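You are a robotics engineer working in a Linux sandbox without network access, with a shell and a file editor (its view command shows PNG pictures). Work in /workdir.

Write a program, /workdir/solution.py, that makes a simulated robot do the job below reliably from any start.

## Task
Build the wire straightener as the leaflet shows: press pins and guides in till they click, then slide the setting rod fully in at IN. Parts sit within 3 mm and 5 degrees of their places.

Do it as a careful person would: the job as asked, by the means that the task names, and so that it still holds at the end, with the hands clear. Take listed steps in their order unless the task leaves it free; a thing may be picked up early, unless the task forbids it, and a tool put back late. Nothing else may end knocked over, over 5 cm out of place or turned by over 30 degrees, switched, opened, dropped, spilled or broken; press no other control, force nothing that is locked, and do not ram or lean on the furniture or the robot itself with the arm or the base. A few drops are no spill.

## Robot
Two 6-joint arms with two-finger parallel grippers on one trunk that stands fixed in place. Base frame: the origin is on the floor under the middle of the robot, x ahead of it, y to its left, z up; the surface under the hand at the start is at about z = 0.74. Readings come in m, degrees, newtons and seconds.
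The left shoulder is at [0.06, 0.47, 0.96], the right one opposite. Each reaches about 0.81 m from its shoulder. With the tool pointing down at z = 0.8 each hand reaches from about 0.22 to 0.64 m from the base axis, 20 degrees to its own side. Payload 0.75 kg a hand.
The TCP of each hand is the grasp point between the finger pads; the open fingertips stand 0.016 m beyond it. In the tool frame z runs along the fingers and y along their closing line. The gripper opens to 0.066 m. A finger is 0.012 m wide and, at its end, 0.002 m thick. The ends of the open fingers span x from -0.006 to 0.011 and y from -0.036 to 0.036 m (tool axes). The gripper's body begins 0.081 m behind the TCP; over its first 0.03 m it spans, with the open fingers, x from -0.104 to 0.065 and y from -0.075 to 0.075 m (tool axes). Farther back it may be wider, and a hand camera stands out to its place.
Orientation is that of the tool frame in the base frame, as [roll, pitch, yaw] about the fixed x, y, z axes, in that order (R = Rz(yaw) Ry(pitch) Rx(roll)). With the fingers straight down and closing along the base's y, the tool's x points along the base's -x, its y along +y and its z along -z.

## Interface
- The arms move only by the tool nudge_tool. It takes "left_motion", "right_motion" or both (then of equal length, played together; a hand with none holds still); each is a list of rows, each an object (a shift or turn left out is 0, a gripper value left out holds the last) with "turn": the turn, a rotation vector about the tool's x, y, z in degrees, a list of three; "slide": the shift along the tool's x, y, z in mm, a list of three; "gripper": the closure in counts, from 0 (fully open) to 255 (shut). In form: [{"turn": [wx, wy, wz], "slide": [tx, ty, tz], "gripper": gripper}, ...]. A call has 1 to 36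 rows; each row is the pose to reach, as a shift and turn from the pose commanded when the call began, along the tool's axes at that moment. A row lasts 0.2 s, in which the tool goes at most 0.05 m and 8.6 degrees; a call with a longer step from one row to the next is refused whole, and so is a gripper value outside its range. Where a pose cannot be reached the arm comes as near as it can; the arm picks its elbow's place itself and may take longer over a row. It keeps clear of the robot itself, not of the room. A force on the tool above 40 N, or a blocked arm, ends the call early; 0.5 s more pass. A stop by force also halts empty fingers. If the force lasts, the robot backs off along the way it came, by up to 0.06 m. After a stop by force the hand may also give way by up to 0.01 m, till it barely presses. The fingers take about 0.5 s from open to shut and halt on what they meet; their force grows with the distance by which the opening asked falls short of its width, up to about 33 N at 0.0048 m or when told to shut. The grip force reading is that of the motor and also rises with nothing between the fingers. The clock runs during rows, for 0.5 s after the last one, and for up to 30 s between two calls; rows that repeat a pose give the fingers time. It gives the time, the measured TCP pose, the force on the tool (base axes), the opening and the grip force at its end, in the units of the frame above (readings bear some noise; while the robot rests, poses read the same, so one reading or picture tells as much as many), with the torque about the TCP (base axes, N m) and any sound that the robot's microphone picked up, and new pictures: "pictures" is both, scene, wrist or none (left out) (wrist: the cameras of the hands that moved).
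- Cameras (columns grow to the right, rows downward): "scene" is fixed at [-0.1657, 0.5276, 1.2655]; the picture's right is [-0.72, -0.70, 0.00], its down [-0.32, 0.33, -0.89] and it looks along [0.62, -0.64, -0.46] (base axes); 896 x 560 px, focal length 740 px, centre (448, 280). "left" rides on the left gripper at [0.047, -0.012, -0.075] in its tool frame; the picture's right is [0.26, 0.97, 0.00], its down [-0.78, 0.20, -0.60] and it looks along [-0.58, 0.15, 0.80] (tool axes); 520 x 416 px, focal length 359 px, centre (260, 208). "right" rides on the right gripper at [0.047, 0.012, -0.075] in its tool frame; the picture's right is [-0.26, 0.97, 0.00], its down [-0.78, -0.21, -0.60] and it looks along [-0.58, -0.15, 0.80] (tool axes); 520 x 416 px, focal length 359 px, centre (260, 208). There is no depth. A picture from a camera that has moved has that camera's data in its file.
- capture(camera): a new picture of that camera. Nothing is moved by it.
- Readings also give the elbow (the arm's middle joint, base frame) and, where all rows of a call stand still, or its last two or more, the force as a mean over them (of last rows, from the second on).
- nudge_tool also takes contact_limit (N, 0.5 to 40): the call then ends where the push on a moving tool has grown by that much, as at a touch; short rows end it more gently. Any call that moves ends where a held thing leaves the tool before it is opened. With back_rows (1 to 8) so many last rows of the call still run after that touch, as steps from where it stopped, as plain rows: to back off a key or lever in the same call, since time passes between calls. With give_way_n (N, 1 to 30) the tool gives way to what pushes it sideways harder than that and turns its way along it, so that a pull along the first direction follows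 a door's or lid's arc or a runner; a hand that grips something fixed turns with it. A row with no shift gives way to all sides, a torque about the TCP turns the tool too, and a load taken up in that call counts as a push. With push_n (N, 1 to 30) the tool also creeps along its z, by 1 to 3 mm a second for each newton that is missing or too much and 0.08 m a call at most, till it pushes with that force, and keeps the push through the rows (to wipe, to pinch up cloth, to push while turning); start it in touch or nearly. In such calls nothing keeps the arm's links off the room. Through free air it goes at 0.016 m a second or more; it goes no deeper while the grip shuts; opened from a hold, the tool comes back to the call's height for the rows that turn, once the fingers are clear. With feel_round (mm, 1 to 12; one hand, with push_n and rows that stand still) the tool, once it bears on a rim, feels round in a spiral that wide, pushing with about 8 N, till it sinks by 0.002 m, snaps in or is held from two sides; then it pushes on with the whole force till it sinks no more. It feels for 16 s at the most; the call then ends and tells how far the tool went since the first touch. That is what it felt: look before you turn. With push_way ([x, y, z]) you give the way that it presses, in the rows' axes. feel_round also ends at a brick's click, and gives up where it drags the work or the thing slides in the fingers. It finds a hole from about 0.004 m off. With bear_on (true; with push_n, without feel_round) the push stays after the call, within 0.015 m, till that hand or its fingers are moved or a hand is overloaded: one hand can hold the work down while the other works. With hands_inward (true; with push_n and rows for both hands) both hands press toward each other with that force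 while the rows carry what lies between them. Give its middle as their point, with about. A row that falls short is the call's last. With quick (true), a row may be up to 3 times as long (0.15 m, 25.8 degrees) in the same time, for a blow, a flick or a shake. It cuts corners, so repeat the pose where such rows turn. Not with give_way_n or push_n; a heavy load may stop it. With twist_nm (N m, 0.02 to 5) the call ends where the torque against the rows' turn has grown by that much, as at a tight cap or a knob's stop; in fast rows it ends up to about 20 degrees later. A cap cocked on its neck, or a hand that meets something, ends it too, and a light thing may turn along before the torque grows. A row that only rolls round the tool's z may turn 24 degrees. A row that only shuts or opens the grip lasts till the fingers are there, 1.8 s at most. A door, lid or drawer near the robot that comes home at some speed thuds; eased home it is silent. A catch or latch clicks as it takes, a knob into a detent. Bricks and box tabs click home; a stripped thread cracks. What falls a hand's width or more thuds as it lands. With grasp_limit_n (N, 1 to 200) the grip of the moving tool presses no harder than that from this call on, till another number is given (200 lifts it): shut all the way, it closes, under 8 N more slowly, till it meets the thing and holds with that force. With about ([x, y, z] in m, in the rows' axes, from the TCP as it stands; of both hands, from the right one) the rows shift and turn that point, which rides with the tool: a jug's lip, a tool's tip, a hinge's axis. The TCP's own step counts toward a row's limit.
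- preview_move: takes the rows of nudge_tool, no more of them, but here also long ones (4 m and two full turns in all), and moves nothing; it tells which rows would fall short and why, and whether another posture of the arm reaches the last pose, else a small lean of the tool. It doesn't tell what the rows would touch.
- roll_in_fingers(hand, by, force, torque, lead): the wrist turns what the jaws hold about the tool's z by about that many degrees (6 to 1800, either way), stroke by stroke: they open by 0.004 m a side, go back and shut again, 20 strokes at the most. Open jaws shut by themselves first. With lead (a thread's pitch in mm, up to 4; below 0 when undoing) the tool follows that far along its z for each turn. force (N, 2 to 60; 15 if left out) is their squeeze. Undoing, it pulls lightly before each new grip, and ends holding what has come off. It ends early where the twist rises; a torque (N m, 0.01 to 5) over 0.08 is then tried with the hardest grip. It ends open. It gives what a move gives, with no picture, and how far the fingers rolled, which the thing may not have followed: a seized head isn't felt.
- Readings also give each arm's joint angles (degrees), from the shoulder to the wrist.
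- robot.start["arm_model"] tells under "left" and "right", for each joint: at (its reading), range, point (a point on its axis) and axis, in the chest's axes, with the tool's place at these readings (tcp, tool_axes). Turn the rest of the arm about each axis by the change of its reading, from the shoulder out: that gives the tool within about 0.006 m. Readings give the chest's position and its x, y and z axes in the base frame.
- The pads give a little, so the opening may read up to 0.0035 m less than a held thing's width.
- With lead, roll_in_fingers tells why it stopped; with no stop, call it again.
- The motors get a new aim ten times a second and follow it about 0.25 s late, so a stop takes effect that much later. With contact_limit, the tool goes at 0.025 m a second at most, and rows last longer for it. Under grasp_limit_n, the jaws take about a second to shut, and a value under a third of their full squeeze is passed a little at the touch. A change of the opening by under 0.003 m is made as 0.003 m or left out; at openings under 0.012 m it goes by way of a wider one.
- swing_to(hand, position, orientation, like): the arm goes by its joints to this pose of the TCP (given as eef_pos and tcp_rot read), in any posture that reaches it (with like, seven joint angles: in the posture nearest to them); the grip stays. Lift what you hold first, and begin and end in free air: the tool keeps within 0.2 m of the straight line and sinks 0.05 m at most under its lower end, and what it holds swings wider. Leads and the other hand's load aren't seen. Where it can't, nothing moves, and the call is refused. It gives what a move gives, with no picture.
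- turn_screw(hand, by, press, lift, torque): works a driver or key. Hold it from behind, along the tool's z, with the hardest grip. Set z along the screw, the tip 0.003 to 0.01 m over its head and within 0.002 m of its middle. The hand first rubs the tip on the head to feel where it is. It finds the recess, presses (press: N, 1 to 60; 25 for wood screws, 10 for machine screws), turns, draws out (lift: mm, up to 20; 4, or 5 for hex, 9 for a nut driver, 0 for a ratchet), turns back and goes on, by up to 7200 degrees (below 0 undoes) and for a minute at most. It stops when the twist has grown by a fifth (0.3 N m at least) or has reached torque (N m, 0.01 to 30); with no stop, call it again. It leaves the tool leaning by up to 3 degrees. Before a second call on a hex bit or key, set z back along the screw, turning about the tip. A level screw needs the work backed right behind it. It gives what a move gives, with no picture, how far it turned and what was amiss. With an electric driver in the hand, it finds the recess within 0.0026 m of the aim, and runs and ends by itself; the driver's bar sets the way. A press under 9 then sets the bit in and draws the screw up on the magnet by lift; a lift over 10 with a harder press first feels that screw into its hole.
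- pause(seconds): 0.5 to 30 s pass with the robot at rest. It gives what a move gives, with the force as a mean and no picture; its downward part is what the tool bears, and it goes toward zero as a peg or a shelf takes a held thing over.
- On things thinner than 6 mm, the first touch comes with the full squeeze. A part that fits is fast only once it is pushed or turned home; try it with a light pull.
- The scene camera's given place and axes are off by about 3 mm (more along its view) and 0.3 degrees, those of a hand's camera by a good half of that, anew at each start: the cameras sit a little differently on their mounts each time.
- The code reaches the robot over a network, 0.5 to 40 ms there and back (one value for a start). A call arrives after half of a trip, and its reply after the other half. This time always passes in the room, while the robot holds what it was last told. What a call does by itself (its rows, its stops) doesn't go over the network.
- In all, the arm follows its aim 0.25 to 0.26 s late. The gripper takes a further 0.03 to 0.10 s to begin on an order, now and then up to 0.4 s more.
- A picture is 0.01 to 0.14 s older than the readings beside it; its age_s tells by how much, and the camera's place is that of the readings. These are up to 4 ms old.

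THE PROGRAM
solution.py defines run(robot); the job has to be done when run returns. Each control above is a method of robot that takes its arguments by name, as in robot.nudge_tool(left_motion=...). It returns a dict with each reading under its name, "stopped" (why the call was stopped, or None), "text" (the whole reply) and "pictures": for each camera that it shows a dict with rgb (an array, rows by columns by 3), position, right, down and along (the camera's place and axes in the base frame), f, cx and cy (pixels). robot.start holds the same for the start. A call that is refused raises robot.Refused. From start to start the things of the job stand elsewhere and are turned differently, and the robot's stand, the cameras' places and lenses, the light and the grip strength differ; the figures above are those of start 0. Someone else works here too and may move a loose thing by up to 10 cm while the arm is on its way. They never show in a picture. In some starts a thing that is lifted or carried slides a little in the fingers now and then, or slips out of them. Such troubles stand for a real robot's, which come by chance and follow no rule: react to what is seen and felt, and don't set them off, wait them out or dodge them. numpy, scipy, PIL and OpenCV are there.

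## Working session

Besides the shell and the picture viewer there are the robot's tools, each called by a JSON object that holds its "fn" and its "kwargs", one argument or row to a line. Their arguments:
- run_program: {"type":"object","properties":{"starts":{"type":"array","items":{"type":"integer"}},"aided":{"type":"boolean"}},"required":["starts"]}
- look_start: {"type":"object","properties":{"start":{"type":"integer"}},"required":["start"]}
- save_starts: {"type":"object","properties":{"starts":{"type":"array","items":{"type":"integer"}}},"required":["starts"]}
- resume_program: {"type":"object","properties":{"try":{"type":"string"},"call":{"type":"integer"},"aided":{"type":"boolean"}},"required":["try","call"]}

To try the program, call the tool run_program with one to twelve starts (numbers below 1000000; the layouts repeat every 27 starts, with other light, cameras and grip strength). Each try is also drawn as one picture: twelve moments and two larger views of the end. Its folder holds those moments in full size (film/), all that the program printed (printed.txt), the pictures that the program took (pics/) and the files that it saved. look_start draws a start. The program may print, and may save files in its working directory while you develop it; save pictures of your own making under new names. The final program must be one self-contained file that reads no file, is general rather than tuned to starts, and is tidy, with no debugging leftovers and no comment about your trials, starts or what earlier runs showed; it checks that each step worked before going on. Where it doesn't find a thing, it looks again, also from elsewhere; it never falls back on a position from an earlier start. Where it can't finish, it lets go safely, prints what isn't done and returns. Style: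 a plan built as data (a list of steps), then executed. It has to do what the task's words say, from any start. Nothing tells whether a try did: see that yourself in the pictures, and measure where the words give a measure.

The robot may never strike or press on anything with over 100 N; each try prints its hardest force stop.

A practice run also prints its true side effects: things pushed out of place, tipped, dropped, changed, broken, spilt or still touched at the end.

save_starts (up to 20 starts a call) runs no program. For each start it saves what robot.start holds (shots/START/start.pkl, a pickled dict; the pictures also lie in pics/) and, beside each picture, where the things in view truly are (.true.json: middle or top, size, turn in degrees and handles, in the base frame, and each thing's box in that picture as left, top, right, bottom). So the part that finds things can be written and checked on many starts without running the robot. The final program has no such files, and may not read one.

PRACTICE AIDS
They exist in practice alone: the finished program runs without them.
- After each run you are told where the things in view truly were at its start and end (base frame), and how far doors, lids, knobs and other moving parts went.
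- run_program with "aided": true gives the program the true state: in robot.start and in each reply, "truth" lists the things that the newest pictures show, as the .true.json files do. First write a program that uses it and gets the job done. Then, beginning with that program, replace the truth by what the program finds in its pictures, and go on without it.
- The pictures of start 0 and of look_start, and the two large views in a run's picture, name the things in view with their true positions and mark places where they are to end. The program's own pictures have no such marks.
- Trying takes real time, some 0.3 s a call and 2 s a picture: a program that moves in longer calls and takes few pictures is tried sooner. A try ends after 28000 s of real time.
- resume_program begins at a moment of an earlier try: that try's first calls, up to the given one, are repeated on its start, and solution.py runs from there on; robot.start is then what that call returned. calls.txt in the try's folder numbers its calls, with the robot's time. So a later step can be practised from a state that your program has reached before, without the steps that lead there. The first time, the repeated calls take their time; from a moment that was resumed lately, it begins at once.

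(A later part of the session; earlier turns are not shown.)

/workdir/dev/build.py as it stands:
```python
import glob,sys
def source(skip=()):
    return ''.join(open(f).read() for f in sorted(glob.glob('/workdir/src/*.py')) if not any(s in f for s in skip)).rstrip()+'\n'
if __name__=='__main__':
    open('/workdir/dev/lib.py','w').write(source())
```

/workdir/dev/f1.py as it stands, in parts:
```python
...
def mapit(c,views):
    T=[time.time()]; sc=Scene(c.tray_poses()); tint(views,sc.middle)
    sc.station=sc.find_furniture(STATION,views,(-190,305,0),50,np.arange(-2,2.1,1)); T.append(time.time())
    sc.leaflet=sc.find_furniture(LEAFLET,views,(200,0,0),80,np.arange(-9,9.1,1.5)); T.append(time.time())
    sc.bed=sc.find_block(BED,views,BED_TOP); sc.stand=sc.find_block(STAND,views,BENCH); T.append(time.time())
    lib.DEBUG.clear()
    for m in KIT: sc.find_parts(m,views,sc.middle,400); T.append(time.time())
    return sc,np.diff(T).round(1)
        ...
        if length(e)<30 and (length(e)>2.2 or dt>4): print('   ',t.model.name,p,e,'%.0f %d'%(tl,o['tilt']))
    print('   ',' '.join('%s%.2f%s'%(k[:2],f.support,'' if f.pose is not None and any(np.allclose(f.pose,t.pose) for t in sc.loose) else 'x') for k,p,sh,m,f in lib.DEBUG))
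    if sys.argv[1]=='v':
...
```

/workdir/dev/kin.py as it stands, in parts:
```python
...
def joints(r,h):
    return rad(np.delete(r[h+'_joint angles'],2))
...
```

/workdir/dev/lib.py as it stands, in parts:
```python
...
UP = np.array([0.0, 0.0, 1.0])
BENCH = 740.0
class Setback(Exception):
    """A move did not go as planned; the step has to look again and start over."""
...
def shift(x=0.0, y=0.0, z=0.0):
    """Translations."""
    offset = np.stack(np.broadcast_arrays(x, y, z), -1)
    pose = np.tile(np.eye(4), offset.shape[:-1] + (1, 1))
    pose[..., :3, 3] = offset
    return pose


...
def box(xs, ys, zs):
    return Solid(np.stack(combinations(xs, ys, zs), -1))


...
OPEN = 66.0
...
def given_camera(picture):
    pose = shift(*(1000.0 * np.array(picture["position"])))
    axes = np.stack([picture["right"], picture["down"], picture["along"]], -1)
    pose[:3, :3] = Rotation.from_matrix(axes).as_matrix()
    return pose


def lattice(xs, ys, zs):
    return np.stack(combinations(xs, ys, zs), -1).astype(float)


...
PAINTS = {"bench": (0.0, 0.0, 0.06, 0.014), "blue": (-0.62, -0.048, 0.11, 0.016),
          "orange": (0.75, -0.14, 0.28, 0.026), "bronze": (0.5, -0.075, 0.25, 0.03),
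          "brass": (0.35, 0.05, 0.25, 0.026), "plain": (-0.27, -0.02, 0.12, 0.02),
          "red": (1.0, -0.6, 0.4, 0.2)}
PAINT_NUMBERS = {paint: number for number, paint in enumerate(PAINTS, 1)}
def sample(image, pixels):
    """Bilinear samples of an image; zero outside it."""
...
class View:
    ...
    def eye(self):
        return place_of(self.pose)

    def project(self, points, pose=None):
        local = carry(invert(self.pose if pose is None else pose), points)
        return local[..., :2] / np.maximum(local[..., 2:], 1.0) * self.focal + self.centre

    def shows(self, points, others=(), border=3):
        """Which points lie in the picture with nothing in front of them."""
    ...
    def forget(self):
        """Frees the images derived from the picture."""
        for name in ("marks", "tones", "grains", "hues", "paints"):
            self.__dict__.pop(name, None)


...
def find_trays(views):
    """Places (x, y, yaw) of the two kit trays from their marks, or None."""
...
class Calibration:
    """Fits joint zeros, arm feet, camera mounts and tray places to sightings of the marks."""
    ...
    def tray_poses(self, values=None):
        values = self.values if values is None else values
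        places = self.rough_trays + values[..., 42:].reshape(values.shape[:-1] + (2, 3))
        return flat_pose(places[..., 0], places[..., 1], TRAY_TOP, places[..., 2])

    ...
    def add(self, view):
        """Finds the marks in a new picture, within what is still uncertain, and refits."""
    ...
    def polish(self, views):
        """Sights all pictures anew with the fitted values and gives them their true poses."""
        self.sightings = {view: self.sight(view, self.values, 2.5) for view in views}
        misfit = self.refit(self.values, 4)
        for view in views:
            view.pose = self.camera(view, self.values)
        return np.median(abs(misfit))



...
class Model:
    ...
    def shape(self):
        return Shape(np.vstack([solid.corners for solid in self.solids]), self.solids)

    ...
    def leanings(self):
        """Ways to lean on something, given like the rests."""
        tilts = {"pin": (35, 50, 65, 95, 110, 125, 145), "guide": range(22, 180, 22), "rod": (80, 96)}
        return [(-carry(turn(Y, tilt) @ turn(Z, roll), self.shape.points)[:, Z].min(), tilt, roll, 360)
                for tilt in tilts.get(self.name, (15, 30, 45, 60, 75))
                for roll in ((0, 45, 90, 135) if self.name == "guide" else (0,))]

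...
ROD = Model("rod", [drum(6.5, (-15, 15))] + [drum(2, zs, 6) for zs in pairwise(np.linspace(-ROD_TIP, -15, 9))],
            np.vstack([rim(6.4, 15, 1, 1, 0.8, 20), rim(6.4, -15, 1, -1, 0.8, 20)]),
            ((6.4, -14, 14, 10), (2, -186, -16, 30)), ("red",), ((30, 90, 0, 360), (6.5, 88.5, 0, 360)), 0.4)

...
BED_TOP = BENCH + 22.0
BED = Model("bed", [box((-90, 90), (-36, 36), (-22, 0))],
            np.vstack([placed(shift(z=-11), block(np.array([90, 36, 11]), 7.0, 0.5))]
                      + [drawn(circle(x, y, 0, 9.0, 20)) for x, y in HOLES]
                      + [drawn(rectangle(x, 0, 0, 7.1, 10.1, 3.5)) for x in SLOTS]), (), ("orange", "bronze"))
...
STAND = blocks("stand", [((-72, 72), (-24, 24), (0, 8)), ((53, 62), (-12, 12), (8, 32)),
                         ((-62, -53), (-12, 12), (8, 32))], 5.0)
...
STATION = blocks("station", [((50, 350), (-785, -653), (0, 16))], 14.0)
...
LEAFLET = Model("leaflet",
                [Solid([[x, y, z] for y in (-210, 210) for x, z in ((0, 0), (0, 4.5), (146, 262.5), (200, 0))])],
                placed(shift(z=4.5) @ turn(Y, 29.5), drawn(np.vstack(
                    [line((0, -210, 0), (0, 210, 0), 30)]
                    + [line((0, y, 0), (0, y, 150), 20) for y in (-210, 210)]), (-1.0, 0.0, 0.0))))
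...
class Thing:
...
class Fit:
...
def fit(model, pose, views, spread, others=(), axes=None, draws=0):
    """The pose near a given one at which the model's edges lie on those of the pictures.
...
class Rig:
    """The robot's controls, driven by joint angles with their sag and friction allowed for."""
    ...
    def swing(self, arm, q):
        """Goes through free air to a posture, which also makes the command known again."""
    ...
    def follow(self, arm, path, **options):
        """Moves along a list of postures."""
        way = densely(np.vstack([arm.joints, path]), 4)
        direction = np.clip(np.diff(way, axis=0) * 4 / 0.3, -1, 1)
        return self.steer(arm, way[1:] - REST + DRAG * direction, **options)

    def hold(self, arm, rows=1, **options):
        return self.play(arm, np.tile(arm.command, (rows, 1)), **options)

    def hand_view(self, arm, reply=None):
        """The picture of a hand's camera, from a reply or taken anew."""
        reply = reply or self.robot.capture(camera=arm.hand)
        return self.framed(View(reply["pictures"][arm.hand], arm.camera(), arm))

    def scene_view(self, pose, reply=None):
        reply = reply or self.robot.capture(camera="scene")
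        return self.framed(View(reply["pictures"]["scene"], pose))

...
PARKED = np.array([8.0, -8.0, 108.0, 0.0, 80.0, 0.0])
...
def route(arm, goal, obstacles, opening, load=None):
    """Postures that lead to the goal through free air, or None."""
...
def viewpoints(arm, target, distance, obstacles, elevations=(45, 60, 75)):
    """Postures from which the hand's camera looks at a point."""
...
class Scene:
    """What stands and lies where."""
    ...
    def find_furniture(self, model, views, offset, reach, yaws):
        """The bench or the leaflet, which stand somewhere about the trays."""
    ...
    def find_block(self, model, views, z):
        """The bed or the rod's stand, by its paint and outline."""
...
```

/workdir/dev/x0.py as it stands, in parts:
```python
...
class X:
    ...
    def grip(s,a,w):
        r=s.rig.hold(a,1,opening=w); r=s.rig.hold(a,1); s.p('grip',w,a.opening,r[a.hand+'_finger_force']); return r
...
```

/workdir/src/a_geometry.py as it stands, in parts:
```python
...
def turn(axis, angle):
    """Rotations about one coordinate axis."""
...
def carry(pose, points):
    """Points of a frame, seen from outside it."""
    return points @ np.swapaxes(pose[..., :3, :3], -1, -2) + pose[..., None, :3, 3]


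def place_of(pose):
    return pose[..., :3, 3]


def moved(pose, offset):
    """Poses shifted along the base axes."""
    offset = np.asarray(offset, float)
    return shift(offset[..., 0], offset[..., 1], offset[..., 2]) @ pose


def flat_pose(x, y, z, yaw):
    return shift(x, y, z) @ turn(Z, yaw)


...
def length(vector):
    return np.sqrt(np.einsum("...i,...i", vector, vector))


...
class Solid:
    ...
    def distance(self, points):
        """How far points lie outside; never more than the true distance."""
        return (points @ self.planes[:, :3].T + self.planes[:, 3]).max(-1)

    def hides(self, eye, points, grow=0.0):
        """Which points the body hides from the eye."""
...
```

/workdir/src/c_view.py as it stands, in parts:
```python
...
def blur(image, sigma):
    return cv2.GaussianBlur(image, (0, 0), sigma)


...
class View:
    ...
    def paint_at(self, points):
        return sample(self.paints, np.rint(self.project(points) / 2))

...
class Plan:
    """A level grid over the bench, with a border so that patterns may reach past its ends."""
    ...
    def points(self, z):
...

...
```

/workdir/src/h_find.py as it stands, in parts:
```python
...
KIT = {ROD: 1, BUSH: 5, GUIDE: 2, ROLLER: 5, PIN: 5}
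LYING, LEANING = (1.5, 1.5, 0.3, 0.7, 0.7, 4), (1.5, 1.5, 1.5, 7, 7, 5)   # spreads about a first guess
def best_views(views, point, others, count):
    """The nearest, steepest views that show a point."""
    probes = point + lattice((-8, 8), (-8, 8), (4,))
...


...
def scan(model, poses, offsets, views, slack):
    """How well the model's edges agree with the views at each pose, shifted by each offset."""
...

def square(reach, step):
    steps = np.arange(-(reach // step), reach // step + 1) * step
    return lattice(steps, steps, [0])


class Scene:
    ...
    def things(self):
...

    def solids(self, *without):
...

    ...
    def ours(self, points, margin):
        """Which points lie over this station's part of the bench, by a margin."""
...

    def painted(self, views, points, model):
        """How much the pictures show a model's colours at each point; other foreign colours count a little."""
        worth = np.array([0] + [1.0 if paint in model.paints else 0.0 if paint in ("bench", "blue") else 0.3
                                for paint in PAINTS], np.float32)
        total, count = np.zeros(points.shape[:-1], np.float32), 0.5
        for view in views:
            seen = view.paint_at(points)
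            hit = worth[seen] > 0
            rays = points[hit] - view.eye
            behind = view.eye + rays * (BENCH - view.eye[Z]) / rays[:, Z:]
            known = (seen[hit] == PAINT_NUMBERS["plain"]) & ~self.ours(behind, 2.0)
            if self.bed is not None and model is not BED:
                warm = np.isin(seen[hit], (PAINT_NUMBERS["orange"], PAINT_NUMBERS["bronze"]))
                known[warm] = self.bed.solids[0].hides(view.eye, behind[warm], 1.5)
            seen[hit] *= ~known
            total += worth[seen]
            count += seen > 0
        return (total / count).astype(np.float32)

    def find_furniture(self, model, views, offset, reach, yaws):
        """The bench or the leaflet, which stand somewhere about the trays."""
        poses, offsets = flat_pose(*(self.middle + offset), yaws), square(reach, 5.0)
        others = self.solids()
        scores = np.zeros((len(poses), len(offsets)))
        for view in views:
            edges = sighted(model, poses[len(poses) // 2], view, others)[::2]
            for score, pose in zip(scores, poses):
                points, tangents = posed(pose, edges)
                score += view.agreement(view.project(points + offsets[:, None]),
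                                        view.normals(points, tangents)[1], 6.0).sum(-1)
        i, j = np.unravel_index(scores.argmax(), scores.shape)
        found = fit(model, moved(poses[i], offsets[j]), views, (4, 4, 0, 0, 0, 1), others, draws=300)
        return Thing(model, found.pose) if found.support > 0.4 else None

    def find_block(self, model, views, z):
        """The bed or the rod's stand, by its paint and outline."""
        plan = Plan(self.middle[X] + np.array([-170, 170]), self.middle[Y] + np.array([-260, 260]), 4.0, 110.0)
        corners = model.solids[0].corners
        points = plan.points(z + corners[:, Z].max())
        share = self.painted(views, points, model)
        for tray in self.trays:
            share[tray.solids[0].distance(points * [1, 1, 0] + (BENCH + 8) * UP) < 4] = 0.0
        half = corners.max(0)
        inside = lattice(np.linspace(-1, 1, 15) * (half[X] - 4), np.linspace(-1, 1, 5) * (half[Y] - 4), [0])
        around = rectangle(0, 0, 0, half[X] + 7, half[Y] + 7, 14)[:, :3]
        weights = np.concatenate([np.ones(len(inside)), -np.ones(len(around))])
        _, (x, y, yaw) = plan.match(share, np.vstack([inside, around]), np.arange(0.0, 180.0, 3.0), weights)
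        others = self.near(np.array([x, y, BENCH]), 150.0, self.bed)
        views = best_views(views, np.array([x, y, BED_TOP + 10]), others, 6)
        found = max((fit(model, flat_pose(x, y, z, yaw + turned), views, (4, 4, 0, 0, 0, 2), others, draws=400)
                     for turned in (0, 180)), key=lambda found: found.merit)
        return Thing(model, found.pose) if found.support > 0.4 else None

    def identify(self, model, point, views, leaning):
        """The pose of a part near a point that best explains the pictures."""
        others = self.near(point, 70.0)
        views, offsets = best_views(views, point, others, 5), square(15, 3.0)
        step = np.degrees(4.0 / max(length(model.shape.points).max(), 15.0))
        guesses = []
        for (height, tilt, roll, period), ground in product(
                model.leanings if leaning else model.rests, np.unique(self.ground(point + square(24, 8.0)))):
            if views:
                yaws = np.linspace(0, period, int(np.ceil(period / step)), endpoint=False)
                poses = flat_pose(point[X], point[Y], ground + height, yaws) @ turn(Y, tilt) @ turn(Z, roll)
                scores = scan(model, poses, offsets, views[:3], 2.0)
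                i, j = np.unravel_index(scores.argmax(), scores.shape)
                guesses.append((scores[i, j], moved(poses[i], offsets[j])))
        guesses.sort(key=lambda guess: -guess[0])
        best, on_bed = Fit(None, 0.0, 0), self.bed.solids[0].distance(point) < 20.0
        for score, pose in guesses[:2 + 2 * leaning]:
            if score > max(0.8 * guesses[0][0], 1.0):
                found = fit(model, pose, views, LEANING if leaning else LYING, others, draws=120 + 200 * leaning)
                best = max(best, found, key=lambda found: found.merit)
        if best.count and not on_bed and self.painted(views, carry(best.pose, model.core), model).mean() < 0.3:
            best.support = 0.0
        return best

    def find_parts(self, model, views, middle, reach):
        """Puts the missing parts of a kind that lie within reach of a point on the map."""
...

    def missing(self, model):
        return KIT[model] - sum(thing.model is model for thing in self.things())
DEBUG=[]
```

```bash
cd /workdir; export OMP_NUM_THREADS=1 OPENBLAS_NUM_THREADS=1
python3 - <<'E'
p='src/h_find.py'; s=open(p).read()
a=s.index('    def painted('); b=s.index('    def find_furniture'); s=s[:a]+s[b:]
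s=s.replace('''        share = self.painted(views, points, model)
        for tray''','''        share = painted(np.array([view.paint_at(points) for view in views]), model)
        for tray''')
s=s.replace('''def square(''','''def painted(seen, model):
    """How much the paints seen in several views are a model's; other foreign ones count a little."""
    worth = np.array([0] + [1.0 if paint in model.paints else 0.0 if paint in ("bench", "blue") else 0.25
                            for paint in PAINTS], np.float32)
    return worth[seen].sum(0) / ((seen > 0).sum(0, np.float32) + 1.0)


def square(''')
a=s.index('    def identify(')
s=s[:a]+'''    def missing(self, model):
        return KIT[model] - sum(thing.model is model for thing in self.things())


class Search:
    """Finds missing parts in the colours that nothing on the map accounts for."""

    def __init__(self, scene, views, middle, reach):
        self.scene, self.views = scene, views
        plan = Plan(middle[X] + np.array([-1, 1]) * min(reach, 280), middle[Y] + np.array([-reach, reach]), 3.0, 0)
        self.floor = plan.points(0.0)
        self.floor[..., Z] = scene.ground(self.floor)
        self.points = self.floor + np.array([6.0, 15.0, 26.0])[:, None, None, None] * UP
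        self.open = scene.ours(self.floor, -5.0)
        self.seen = np.array([view.paint_at(self.points) for view in views])
        for view, seen in zip(views, self.seen):
            foreign = seen > PAINT_NUMBERS["blue"]
            behind = self.behind(view, self.points[foreign])
            seen[foreign] *= scene.ours(behind, 2.0) & ~scene.bed.solids[0].hides(view.eye, behind, 1.5)
        for thing in scene.things():
            if thing.model in KIT:
                self.account_for(thing)

    @staticmethod
    def behind(view, points):
        """Where the rays through points meet the bench."""
        return view.eye + (points - view.eye) * (BENCH - view.eye[Z]) / (points - view.eye)[:, Z:]

    def account_for(self, thing):
        for solid in thing.solids:
            self.open &= solid.distance(self.floor * [1, 1, 0] + solid.centre[Z] * UP) > 4.0
            near = length(self.floor - solid.centre) < solid.radius + 45.0
            for view, seen in zip(self.views, self.seen):
                foreign = near & (seen > PAINT_NUMBERS["blue"])
                if foreign.any():
                    seen[foreign] *= ~solid.hides(view.eye, self.behind(view, self.points[foreign]), 2.5)

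    def promise(self, model):
        """How much each place looks like a kind of part; the bed's top is worth a look last."""
        share = np.max([blur(layer, 1.2) for layer in painted(self.seen, model)], 0)
        return np.where(self.floor[..., Z] == BED_TOP, np.maximum(share, 0.22), share) * self.open

    def identify(self, models, point, leaning):
        """The kind and pose of a part near a point that best explain the pictures."""
        others = self.scene.near(point, 70.0)
        views, offsets = best_views(self.views, point, others, 5), square(15, 3.0)
        grounds = np.unique(self.scene.ground(point + square(24, 8.0)))
        guesses = []
        for model in models if views else ():
            step = np.degrees(4.0 / max(length(model.shape.points).max(), 15.0))
            for (height, tilt, roll, period), ground in product(model.leanings if leaning else model.rests, grounds):
                yaws = np.linspace(0, period, int(np.ceil(period / step)), endpoint=False)
                poses = flat_pose(point[X], point[Y], ground + height, yaws) @ turn(Y, tilt) @ turn(Z, roll)
                scores = scan(model, poses, offsets, views[:3], 2.0)
                i, j = np.unravel_index(scores.argmax(), scores.shape)
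                guesses.append((scores[i, j], model, moved(poses[i], offsets[j])))
        guesses.sort(key=lambda guess: -guess[0])
        best = None, Fit(None, 0.0, 0)
        for score, model, pose in guesses[:3 + leaning]:
            if score > max(0.8 * guesses[0][0], 1.0):
                found = fit(model, pose, views, LEANING if leaning else LYING, others, draws=120 + 200 * leaning)
                colour = painted(np.array([view.paint_at(carry(found.pose, model.core)) for view in views]), model)
                if found.count > 60 and colour.mean() > 0.2 and found.merit > best[1].merit:
                    best = model, found
        return best

    def adopt(self, model, pose):
        rivals = [solid for thing in self.scene.things() if thing.model in KIT for solid in thing.solids]
        if self.scene.missing(model) > 0 and all(solid.distance(place_of(pose)) > 3.0 for solid in rivals):
            self.scene.loose.append(Thing(model, pose))
            self.account_for(self.scene.loose[-1])
            return True
        return False

    def run(self, patience=25):
        """Puts what it finds on the map, trying the most promising places first."""
        doubtful, promises = [], {}
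        while len(doubtful) < patience:
            promises = promises or {model: self.promise(model) for model in KIT if self.scene.missing(model)}
            if not promises:
                break
            promise = np.max(list(promises.values()), 0) * self.open
            cell = np.unravel_index(promise.argmax(), promise.shape)
            if promise[cell] < 0.2:
                break
            point = self.floor[cell] + 10.0 * UP
            self.open &= length(self.floor - self.floor[cell]) > 14.0
            models = [model for model in promises if promises[model][cell] > 0.6 * promise[cell]]
            model, found = self.identify(models, point, False)
            if promise[cell] > 0.55 and (model is None or found.support < model.support + 0.15):
                other, leaning = self.identify(models, point, True)
                if leaning.support > found.support + 0.07:
                    model, found = other, leaning
            DEBUG.append((model and model.name or '--',point,promise[cell],model and model.name,found))
            if model and found.support > model.support + 0.05 and self.adopt(model, found.pose):
                promises = {}
            else:
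                doubtful.append((model, found))
        for model, found in sorted(doubtful, key=lambda pair: -pair[1].merit):
            if model and found.support > model.support:
                self.adopt(model, found.pose)
DEBUG=[]
'''
open(p,'w').write(s)
s=open('dev/f1.py').read()
s=s.replace("    for m in KIT: sc.find_parts(m,views,sc.middle,400); T.append(time.time())","    S=Search(sc,views,sc.middle,400); T.append(time.time()); S.run(); T.append(time.time())")
s=s.replace("'%s%.2f%s'%(k[:2],f.support,","'%d:%s%.2f%s'%(sh*10,k[:2],f.support,")
open('dev/f1.py','w').write(s)
E
cd dev; python3 build.py; (python3 f1.py q 0 1 4 7 8 > /tmp/a.txt & python3 f1.py q 10 16 20 25 > /tmp/b.txt; wait); cat /tmp/a.txt /tmp/b.txt | sed 's/st \[.*\] \([0-9]* missing\)/\1/'
```

```text
0 [1.7 0.5 1.9 0.6 6.4] bed [ 0.59  1.37 -0.29] 23 missing [0, 0, 0, 0, 0]
    8:pi0.80 8:ro0.86 8:ro0.81 8:bu0.82 8:ro0.66 8:bu0.84 8:ro0.86 7:pi0.69 7:--0.00x 7:pi0.67 7:gu0.77 7:pi0.57 7:ro0.89 7:gu0.84 7:ro0.88 7:bu0.74 7:pi0.71 6:bu0.72 5:--0.00x 4:--0.00x 3:--0.00x 3:--0.00x 3:bu0.78
1 [1.5 0.7 1.9 0.5 9.6] bed [-0.89 -2.55  0.47] 18 missing [0, 0, 0, 0, 0]
    8:ro0.85 8:pi0.80 8:pi0.78 8:ro0.85 8:gu0.77 8:bu0.76 8:bu0.79 8:bu0.76 8:ro0.69 8:pi0.60 7:pi0.57 7:ro0.89 7:ro0.86 7:bu0.81 7:pi0.75 7:bu0.75 7:ro0.89 7:gu0.72
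4 [1.3 0.7 2.4 0.7 8.7] bed [-1.6  -4.89  0.19] 18 missing [0, 0, 0, 0, 0]
    9:gu0.83 8:pi0.78 8:ro0.83 8:pi0.78 8:bu0.78 8:ro0.70 8:gu0.80 8:ro0.85 8:ro0.84 7:bu0.80 7:bu0.81 7:ro0.85 7:pi0.63 7:bu0.82 7:bu0.76 7:pi0.74 7:ro0.88 7:pi0.64
7 [1.2 0.7 1.8 0.5 9.2] bed [ 4.23 -3.92 -0.21] 18 missing [0, 0, 0, 0, 0]
    8:pi0.80 8:pi0.78 8:bu0.77 8:ro0.73 8:ro0.66 8:bu0.81 7:bu0.74 7:gu0.83 7:bu0.76 7:ro0.88 7:gu0.81 7:ro0.69 7:ro0.86 7:pi0.66 7:ro0.88 6:pi0.60 6:pi0.70 6:bu0.82
8 [ 1.6  0.8  2.2  0.7 11.9] bed [-2.62  1.42  0.08] 22 missing [0, 0, 0, 0, 0]
    8:pi0.56 8:ro0.83 8:ro0.83 8:gu0.78 8:ro0.65 8:bu0.81 8:bu0.74 8:pi0.74 8:ro0.69 8:pi0.70 8:pi0.46x 8:ro0.86 7:bu0.72 7:gu0.66 7:--0.00x 7:ro0.85 7:pi0.73 7:bu0.74 7:--0.00x 7:--0.00x 6:bu0.89 6:pi0.62
10 [1.6 0.5 2.1 0.7 8.8] bed [-3.21  3.27 -0.17] 18 missing [0, 0, 0, 0, 0]
    rod [393.35  44.05 777.02] [-2.02  1.67  7.02] 90 90
    8:pi0.81 8:gu0.81 8:bu0.81 8:bu0.75 8:ro0.86 8:pi0.76 8:bu0.80 8:pi0.69 7:ro0.88 7:bu0.79 7:pi0.80 7:ro0.47 7:ro0.86 7:bu0.80 7:ro0.85 7:ro0.86 7:pi0.74 6:gu0.74
16 [1.4 0.7 1.9 0.5 9.3] bed [-0.68 -2.94 -0.06] 20 missing [0, 0, 0, 0, 0]
    9:pi0.74 8:ro0.81 8:pi0.77 8:gu0.76 8:--0.00x 8:--0.00x 8:ro0.78 8:ro0.85 8:ro0.84 8:ro0.69 8:pi0.67 7:ro0.89 7:bu0.85 7:bu0.74 7:pi0.71 7:pi0.63 7:gu0.80 6:bu0.72 6:bu0.81 6:bu0.83
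20 [1.1 0.6 2.  0.7 5.3] bed [ 1.16 -1.67  0.13] 18 missing [0, 0, 0, 0, 0]
    8:ro0.87 8:gu0.75 8:ro0.82 8:pi0.77 8:ro0.85 8:bu0.73 8:ro0.70 8:pi0.66 8:gu0.79 8:ro0.90 8:pi0.71 8:bu0.82 8:bu0.81 7:ro0.90 7:bu0.84 7:bu0.79 7:pi0.65 7:pi0.70
25 [1.1 0.6 1.9 0.6 9.7] bed [ 0.97  0.68 -0.44] 19 missing [0, 0, 0, 0, 0]
    8:pi0.77 8:ro0.80 8:gu0.64 8:--0.00x 8:pi0.78 8:ro0.88 8:ro0.83 8:bu0.80 8:bu0.77 8:bu0.80 8:bu0.75 8:ro0.77 7:ro0.77 7:pi0.68 7:pi0.71 7:ro0.88 7:pi0.68 6:gu0.79 6:bu0.75
```

```bash
cd /workdir; export OMP_NUM_THREADS=1 OPENBLAS_NUM_THREADS=1
python3 - <<'E'
p='src/e_models.py'; s=open(p).read()
s=s.replace('((30, 90, 0, 360), (6.5, 88.5, 0, 360)), 0.4)','((6.5, 88.5, 0, 360),), 0.45)').replace('"rod": (80, 96)','"rod": (82, 94, 100)')
open(p,'w').write(s)
p='src/h_find.py'; s=open(p).read()
s=s.replace('''    def missing(self, model):''','''    def find_rod(self, views):
        """Looks for the rod in the forks of its stand."""
        views = best_views(views, self.stand.place + 30.0 * UP, (), 8)
        found = max((fit(ROD, self.stand.pose @ flat_pose(0, 0, 30, yaw) @ shift(x=96) @ turn(Y, 90), views,
                         (6, 0.5, 0.3, 0, 0.1, 0.3), self.stand.solids, self.stand.pose, 300) for yaw in (0, 180)),
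                    key=lambda found: found.merit)
        handle = painted(np.array([view.paint_at(carry(found.pose, ROD.core)) for view in views]), ROD)
        if found.support > ROD.support and handle.mean() > 0.4:
            self.loose.append(Thing(ROD, found.pose))

    def missing(self, model):''')
open(p,'w').write(s)
E
cat > src/k_eyes.py <<'E'


# ------------------------------------------------------------------ looking about

SURVEY = ((-110, 250), (10, 270), (130, 240), (140, 110), (130, -10),
          (20, 60), (10, 170), (-110, 120), (-110, -10), (30, -80))   # ahead of and aside from the middle


class Explorer:
    """Moves the arms through free air, and makes and mends the map."""

    def __init__(self, robot):
        self.rig = Rig(robot)
        self.arms = self.rig.arms
        self.scene = self.calibration = None
        self.tints = {}
        self.unmapped = []   # room to keep out of while there is no map

    def other(self, arm):
        return self.arms[arm is self.arms[0]]

    def obstacles(self, arm, *without):
        return (self.unmapped or self.scene.solids(*without)) + self.other(arm).solids()

    def travel(self, arm, goal, load=None, **options):
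        """Goes to a posture by a free way, if need be by way of the parking posture."""
        obstacles = self.obstacles(arm)
        path = route(arm, goal, obstacles, arm.opening, load)
        if path is None:
            home = route(arm, PARKED, obstacles, arm.opening, load)
            if home is not None:
                self.rig.follow(arm, home)
                path = route(arm, goal, obstacles, arm.opening, load)
        if path is None:
            raise Setback("no free way for the %s arm" % arm.hand)
        return self.rig.follow(arm, path, **options)

    def park(self, arm):
        if abs(arm.joints - PARKED).max() > 5.0:
            self.travel(arm, PARKED)

    def look(self, arm, reply=None):
        view = self.rig.hand_view(arm, reply)
        view.tint = self.tints.get(arm, view.tint)
        return view

    def look_at(self, arm, target, distance, earlier=()):
        """A picture of a place, from a posture unlike the earlier ones; None if there is none."""
        q = viewpoints(arm, target, distance, self.obstacles(arm))
        if not len(q):
            return None
        worth = -2.0 * arm.camera(q)[:, Z, Z] - abs(q - arm.joints).max(1) / 120.0
        unlike = [length(q[:, 3:] - view.joints[3:]) for view in earlier if view.arm is arm]
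        worth += np.min(unlike + [np.full(len(q), 70.0)], 0) / 60.0
        for goal in q[np.argsort(-worth)[:5]]:
            if route(arm, goal, self.obstacles(arm), OPEN) is not None:
                return self.look(arm, self.travel(arm, goal, picture=True, rests=1))
        return None

    def tour(self, middle):
        """Pictures of the whole bench from both hands."""
        views = []
        for arm in self.arms:
            self.park(self.other(arm))
            self.rig.grip(arm, OPEN)
            for ahead, aside in SURVEY:
                view = self.look_at(arm, middle + [ahead, -arm.sign * aside, 10.0], 260.0, views)
                views += [view] if view else []
            self.park(arm)
        return views

    def survey(self):
        """Calibrates on the trays and maps the bench."""
        start = self.rig.robot.start
        camera = given_camera(start["pictures"]["scene"])
        views = [self.rig.scene_view(camera, start)] + [self.look(arm, start) for arm in self.arms]
        trays = None
        for aside in (-25.0, 15.0, 0.0) * 2:
            if trays is None or aside == 0.0:
                for arm in self.arms:
                    self.rig.swing(arm, PARKED + [aside * (len(views) > 3), 0, 0, 0, 0, 0])
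                views.append(self.rig.scene_view(camera))
                trays = find_trays([view for view in views if view.arm is None])
            if trays is not None and abs(self.arms[0].joints - PARKED).max() < 5.0:
                break
        if trays is None:
            raise Setback("the kit trays are not to be seen")
        x, y, _ = middle = np.append(trays[:, :2].mean(0), BENCH)
        self.unmapped = [box((0, 1200), (-1200, 1200), (600, BENCH + 80)),
                         box((x + 190, 1200), (-1200, 1200), (BENCH, 1050)),
                         box((x - 110, 1200), (-1200, y - 330), (BENCH, BENCH + 150))]
        views += self.tour(middle)
        self.calibration = Calibration(self.arms, camera, trays)
        for view in views:
            self.calibration.add(view)
        if self.calibration.polish(views) > 0.4 or min(
                sum(view.arm is arm for view in self.calibration.sightings) for arm in self.arms) < 4:
            raise Setback("the cameras could not be calibrated")
        self.scene = Scene(self.calibration.tray_poses())
        self.map_bench(views)
        self.unmapped = []

    def map_bench(self, views):
        scene = self.scene
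        bare = scene.middle + lattice(np.arange(-160, 170, 12), np.arange(-110, 111, 12), [0])
        for camera in {view.arm for view in views}:
            hues = np.vstack([sample(view.hues, view.project(bare[view.shows(bare)]) / 2)
                              for view in views if view.arm is camera])
            tint = np.median(hues, 0)
            for _ in range(3):
                tint = np.median(hues[(abs(hues - tint) < [0.15, 0.04]).all(-1)], 0)
            self.tints[camera] = tint
        for view in views:
            view.forget()
            view.tint = self.tints[view.arm]
        scene.station = scene.find_furniture(STATION, views, (-190, 305, 0), 55, np.arange(-3, 3.1, 1))
        scene.leaflet = scene.find_furniture(LEAFLET, views, (200, 0, 0), 110, np.arange(-9, 9.1, 1.5))
        scene.bed = scene.find_block(BED, views, BED_TOP)
        scene.stand = scene.find_block(STAND, views, BENCH)
        if None in (scene.station, scene.leaflet, scene.bed, scene.stand):
            raise Setback("the bench, the leaflet, the bed or the rod's stand is not to be seen")
        scene.find_rod(views)
        Search(scene, views, scene.middle, 400.0).run()
E
python3 - <<'E'
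p='/workdir/src/k_eyes.py'; s=open(p).read()
a=s.index('        trays = None\n'); b=s.index('        x, y, _ = middle')
s=s[:a]+'''        for aside in (0.0, -25.0, 15.0):
            for arm in self.arms:
                self.rig.swing(arm, PARKED + [aside, 0, 0, 0, 0, 0])
            views.append(self.rig.scene_view(camera))
            trays = find_trays([view for view in views if view.arm is None])
            if trays is not None:
                break
        else:
            raise Setback("the kit trays are not to be seen")
'''+s[b:]
s=s.replace("sum(view.arm is arm for view in self.calibration.sightings) for arm in self.arms) < 4:","sum(view.arm is arm for view in sighted) for arm in self.arms) < 4:").replace('''        for view in views:
            self.calibration.add(view)
''','''        sighted = [view for view in views if self.calibration.add(view)]
''').replace("for view in sighted)","for view in used)").replace("sighted = [view","used = [view")
open(p,'w').write(s)
p='/workdir/src/f_motion.py'; s=open(p).read()
s=s.replace('''    def hand_view(''','''    def grip(self, arm, opening):
        """Opens or shuts the fingers and waits for them."""
        if abs(arm.opening - opening) > 1.5:
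            self.hold(arm, opening=opening)

    def hand_view(''')
open(p,'w').write(s)
E
cd dev; python3 build.py; cat > ../solution.py <<'E'
import sys; sys.path.insert(0,'/workdir/dev')
from lib import *
import lib,pickle,time,resource
def run(robot):
    e=Explorer(robot); keep=[]; mb=e.map_bench
    def m(views):
        keep.extend(views); mb(views)
    e.map_bench=m
    try: e.survey()
    finally:
        st={k:v for k,v in robot.start.items() if k!='truth'}
        pickle.dump(dict(start=st,errors=[a.errors for a in e.arms],tints=[e.tints.get(a) for a in e.arms+[None]],things=[(t.model.name,t.pose) for t in e.scene.things()],
          views=[(None if v.arm is None else e.arms.index(v.arm),v.joints,v.pose,cv2.imencode('.png',v.rgb)[1],v.focal,v.centre,[(b.corners,b.planes) for b in v.blockers]) for v in keep]),open('map.pkl','wb'))
    open('log.txt','w').write('%s %s cpu %.0f rss %d\n'%([e.scene.missing(m) for m in KIT],' '.join('%d:%s%.2f'%(sh*10,k[:2],f.support) for k,p,sh,m,f in lib.DEBUG),time.process_time(),resource.getrusage(0).ru_maxrss/1000))
E
```

```text
(no output)
```

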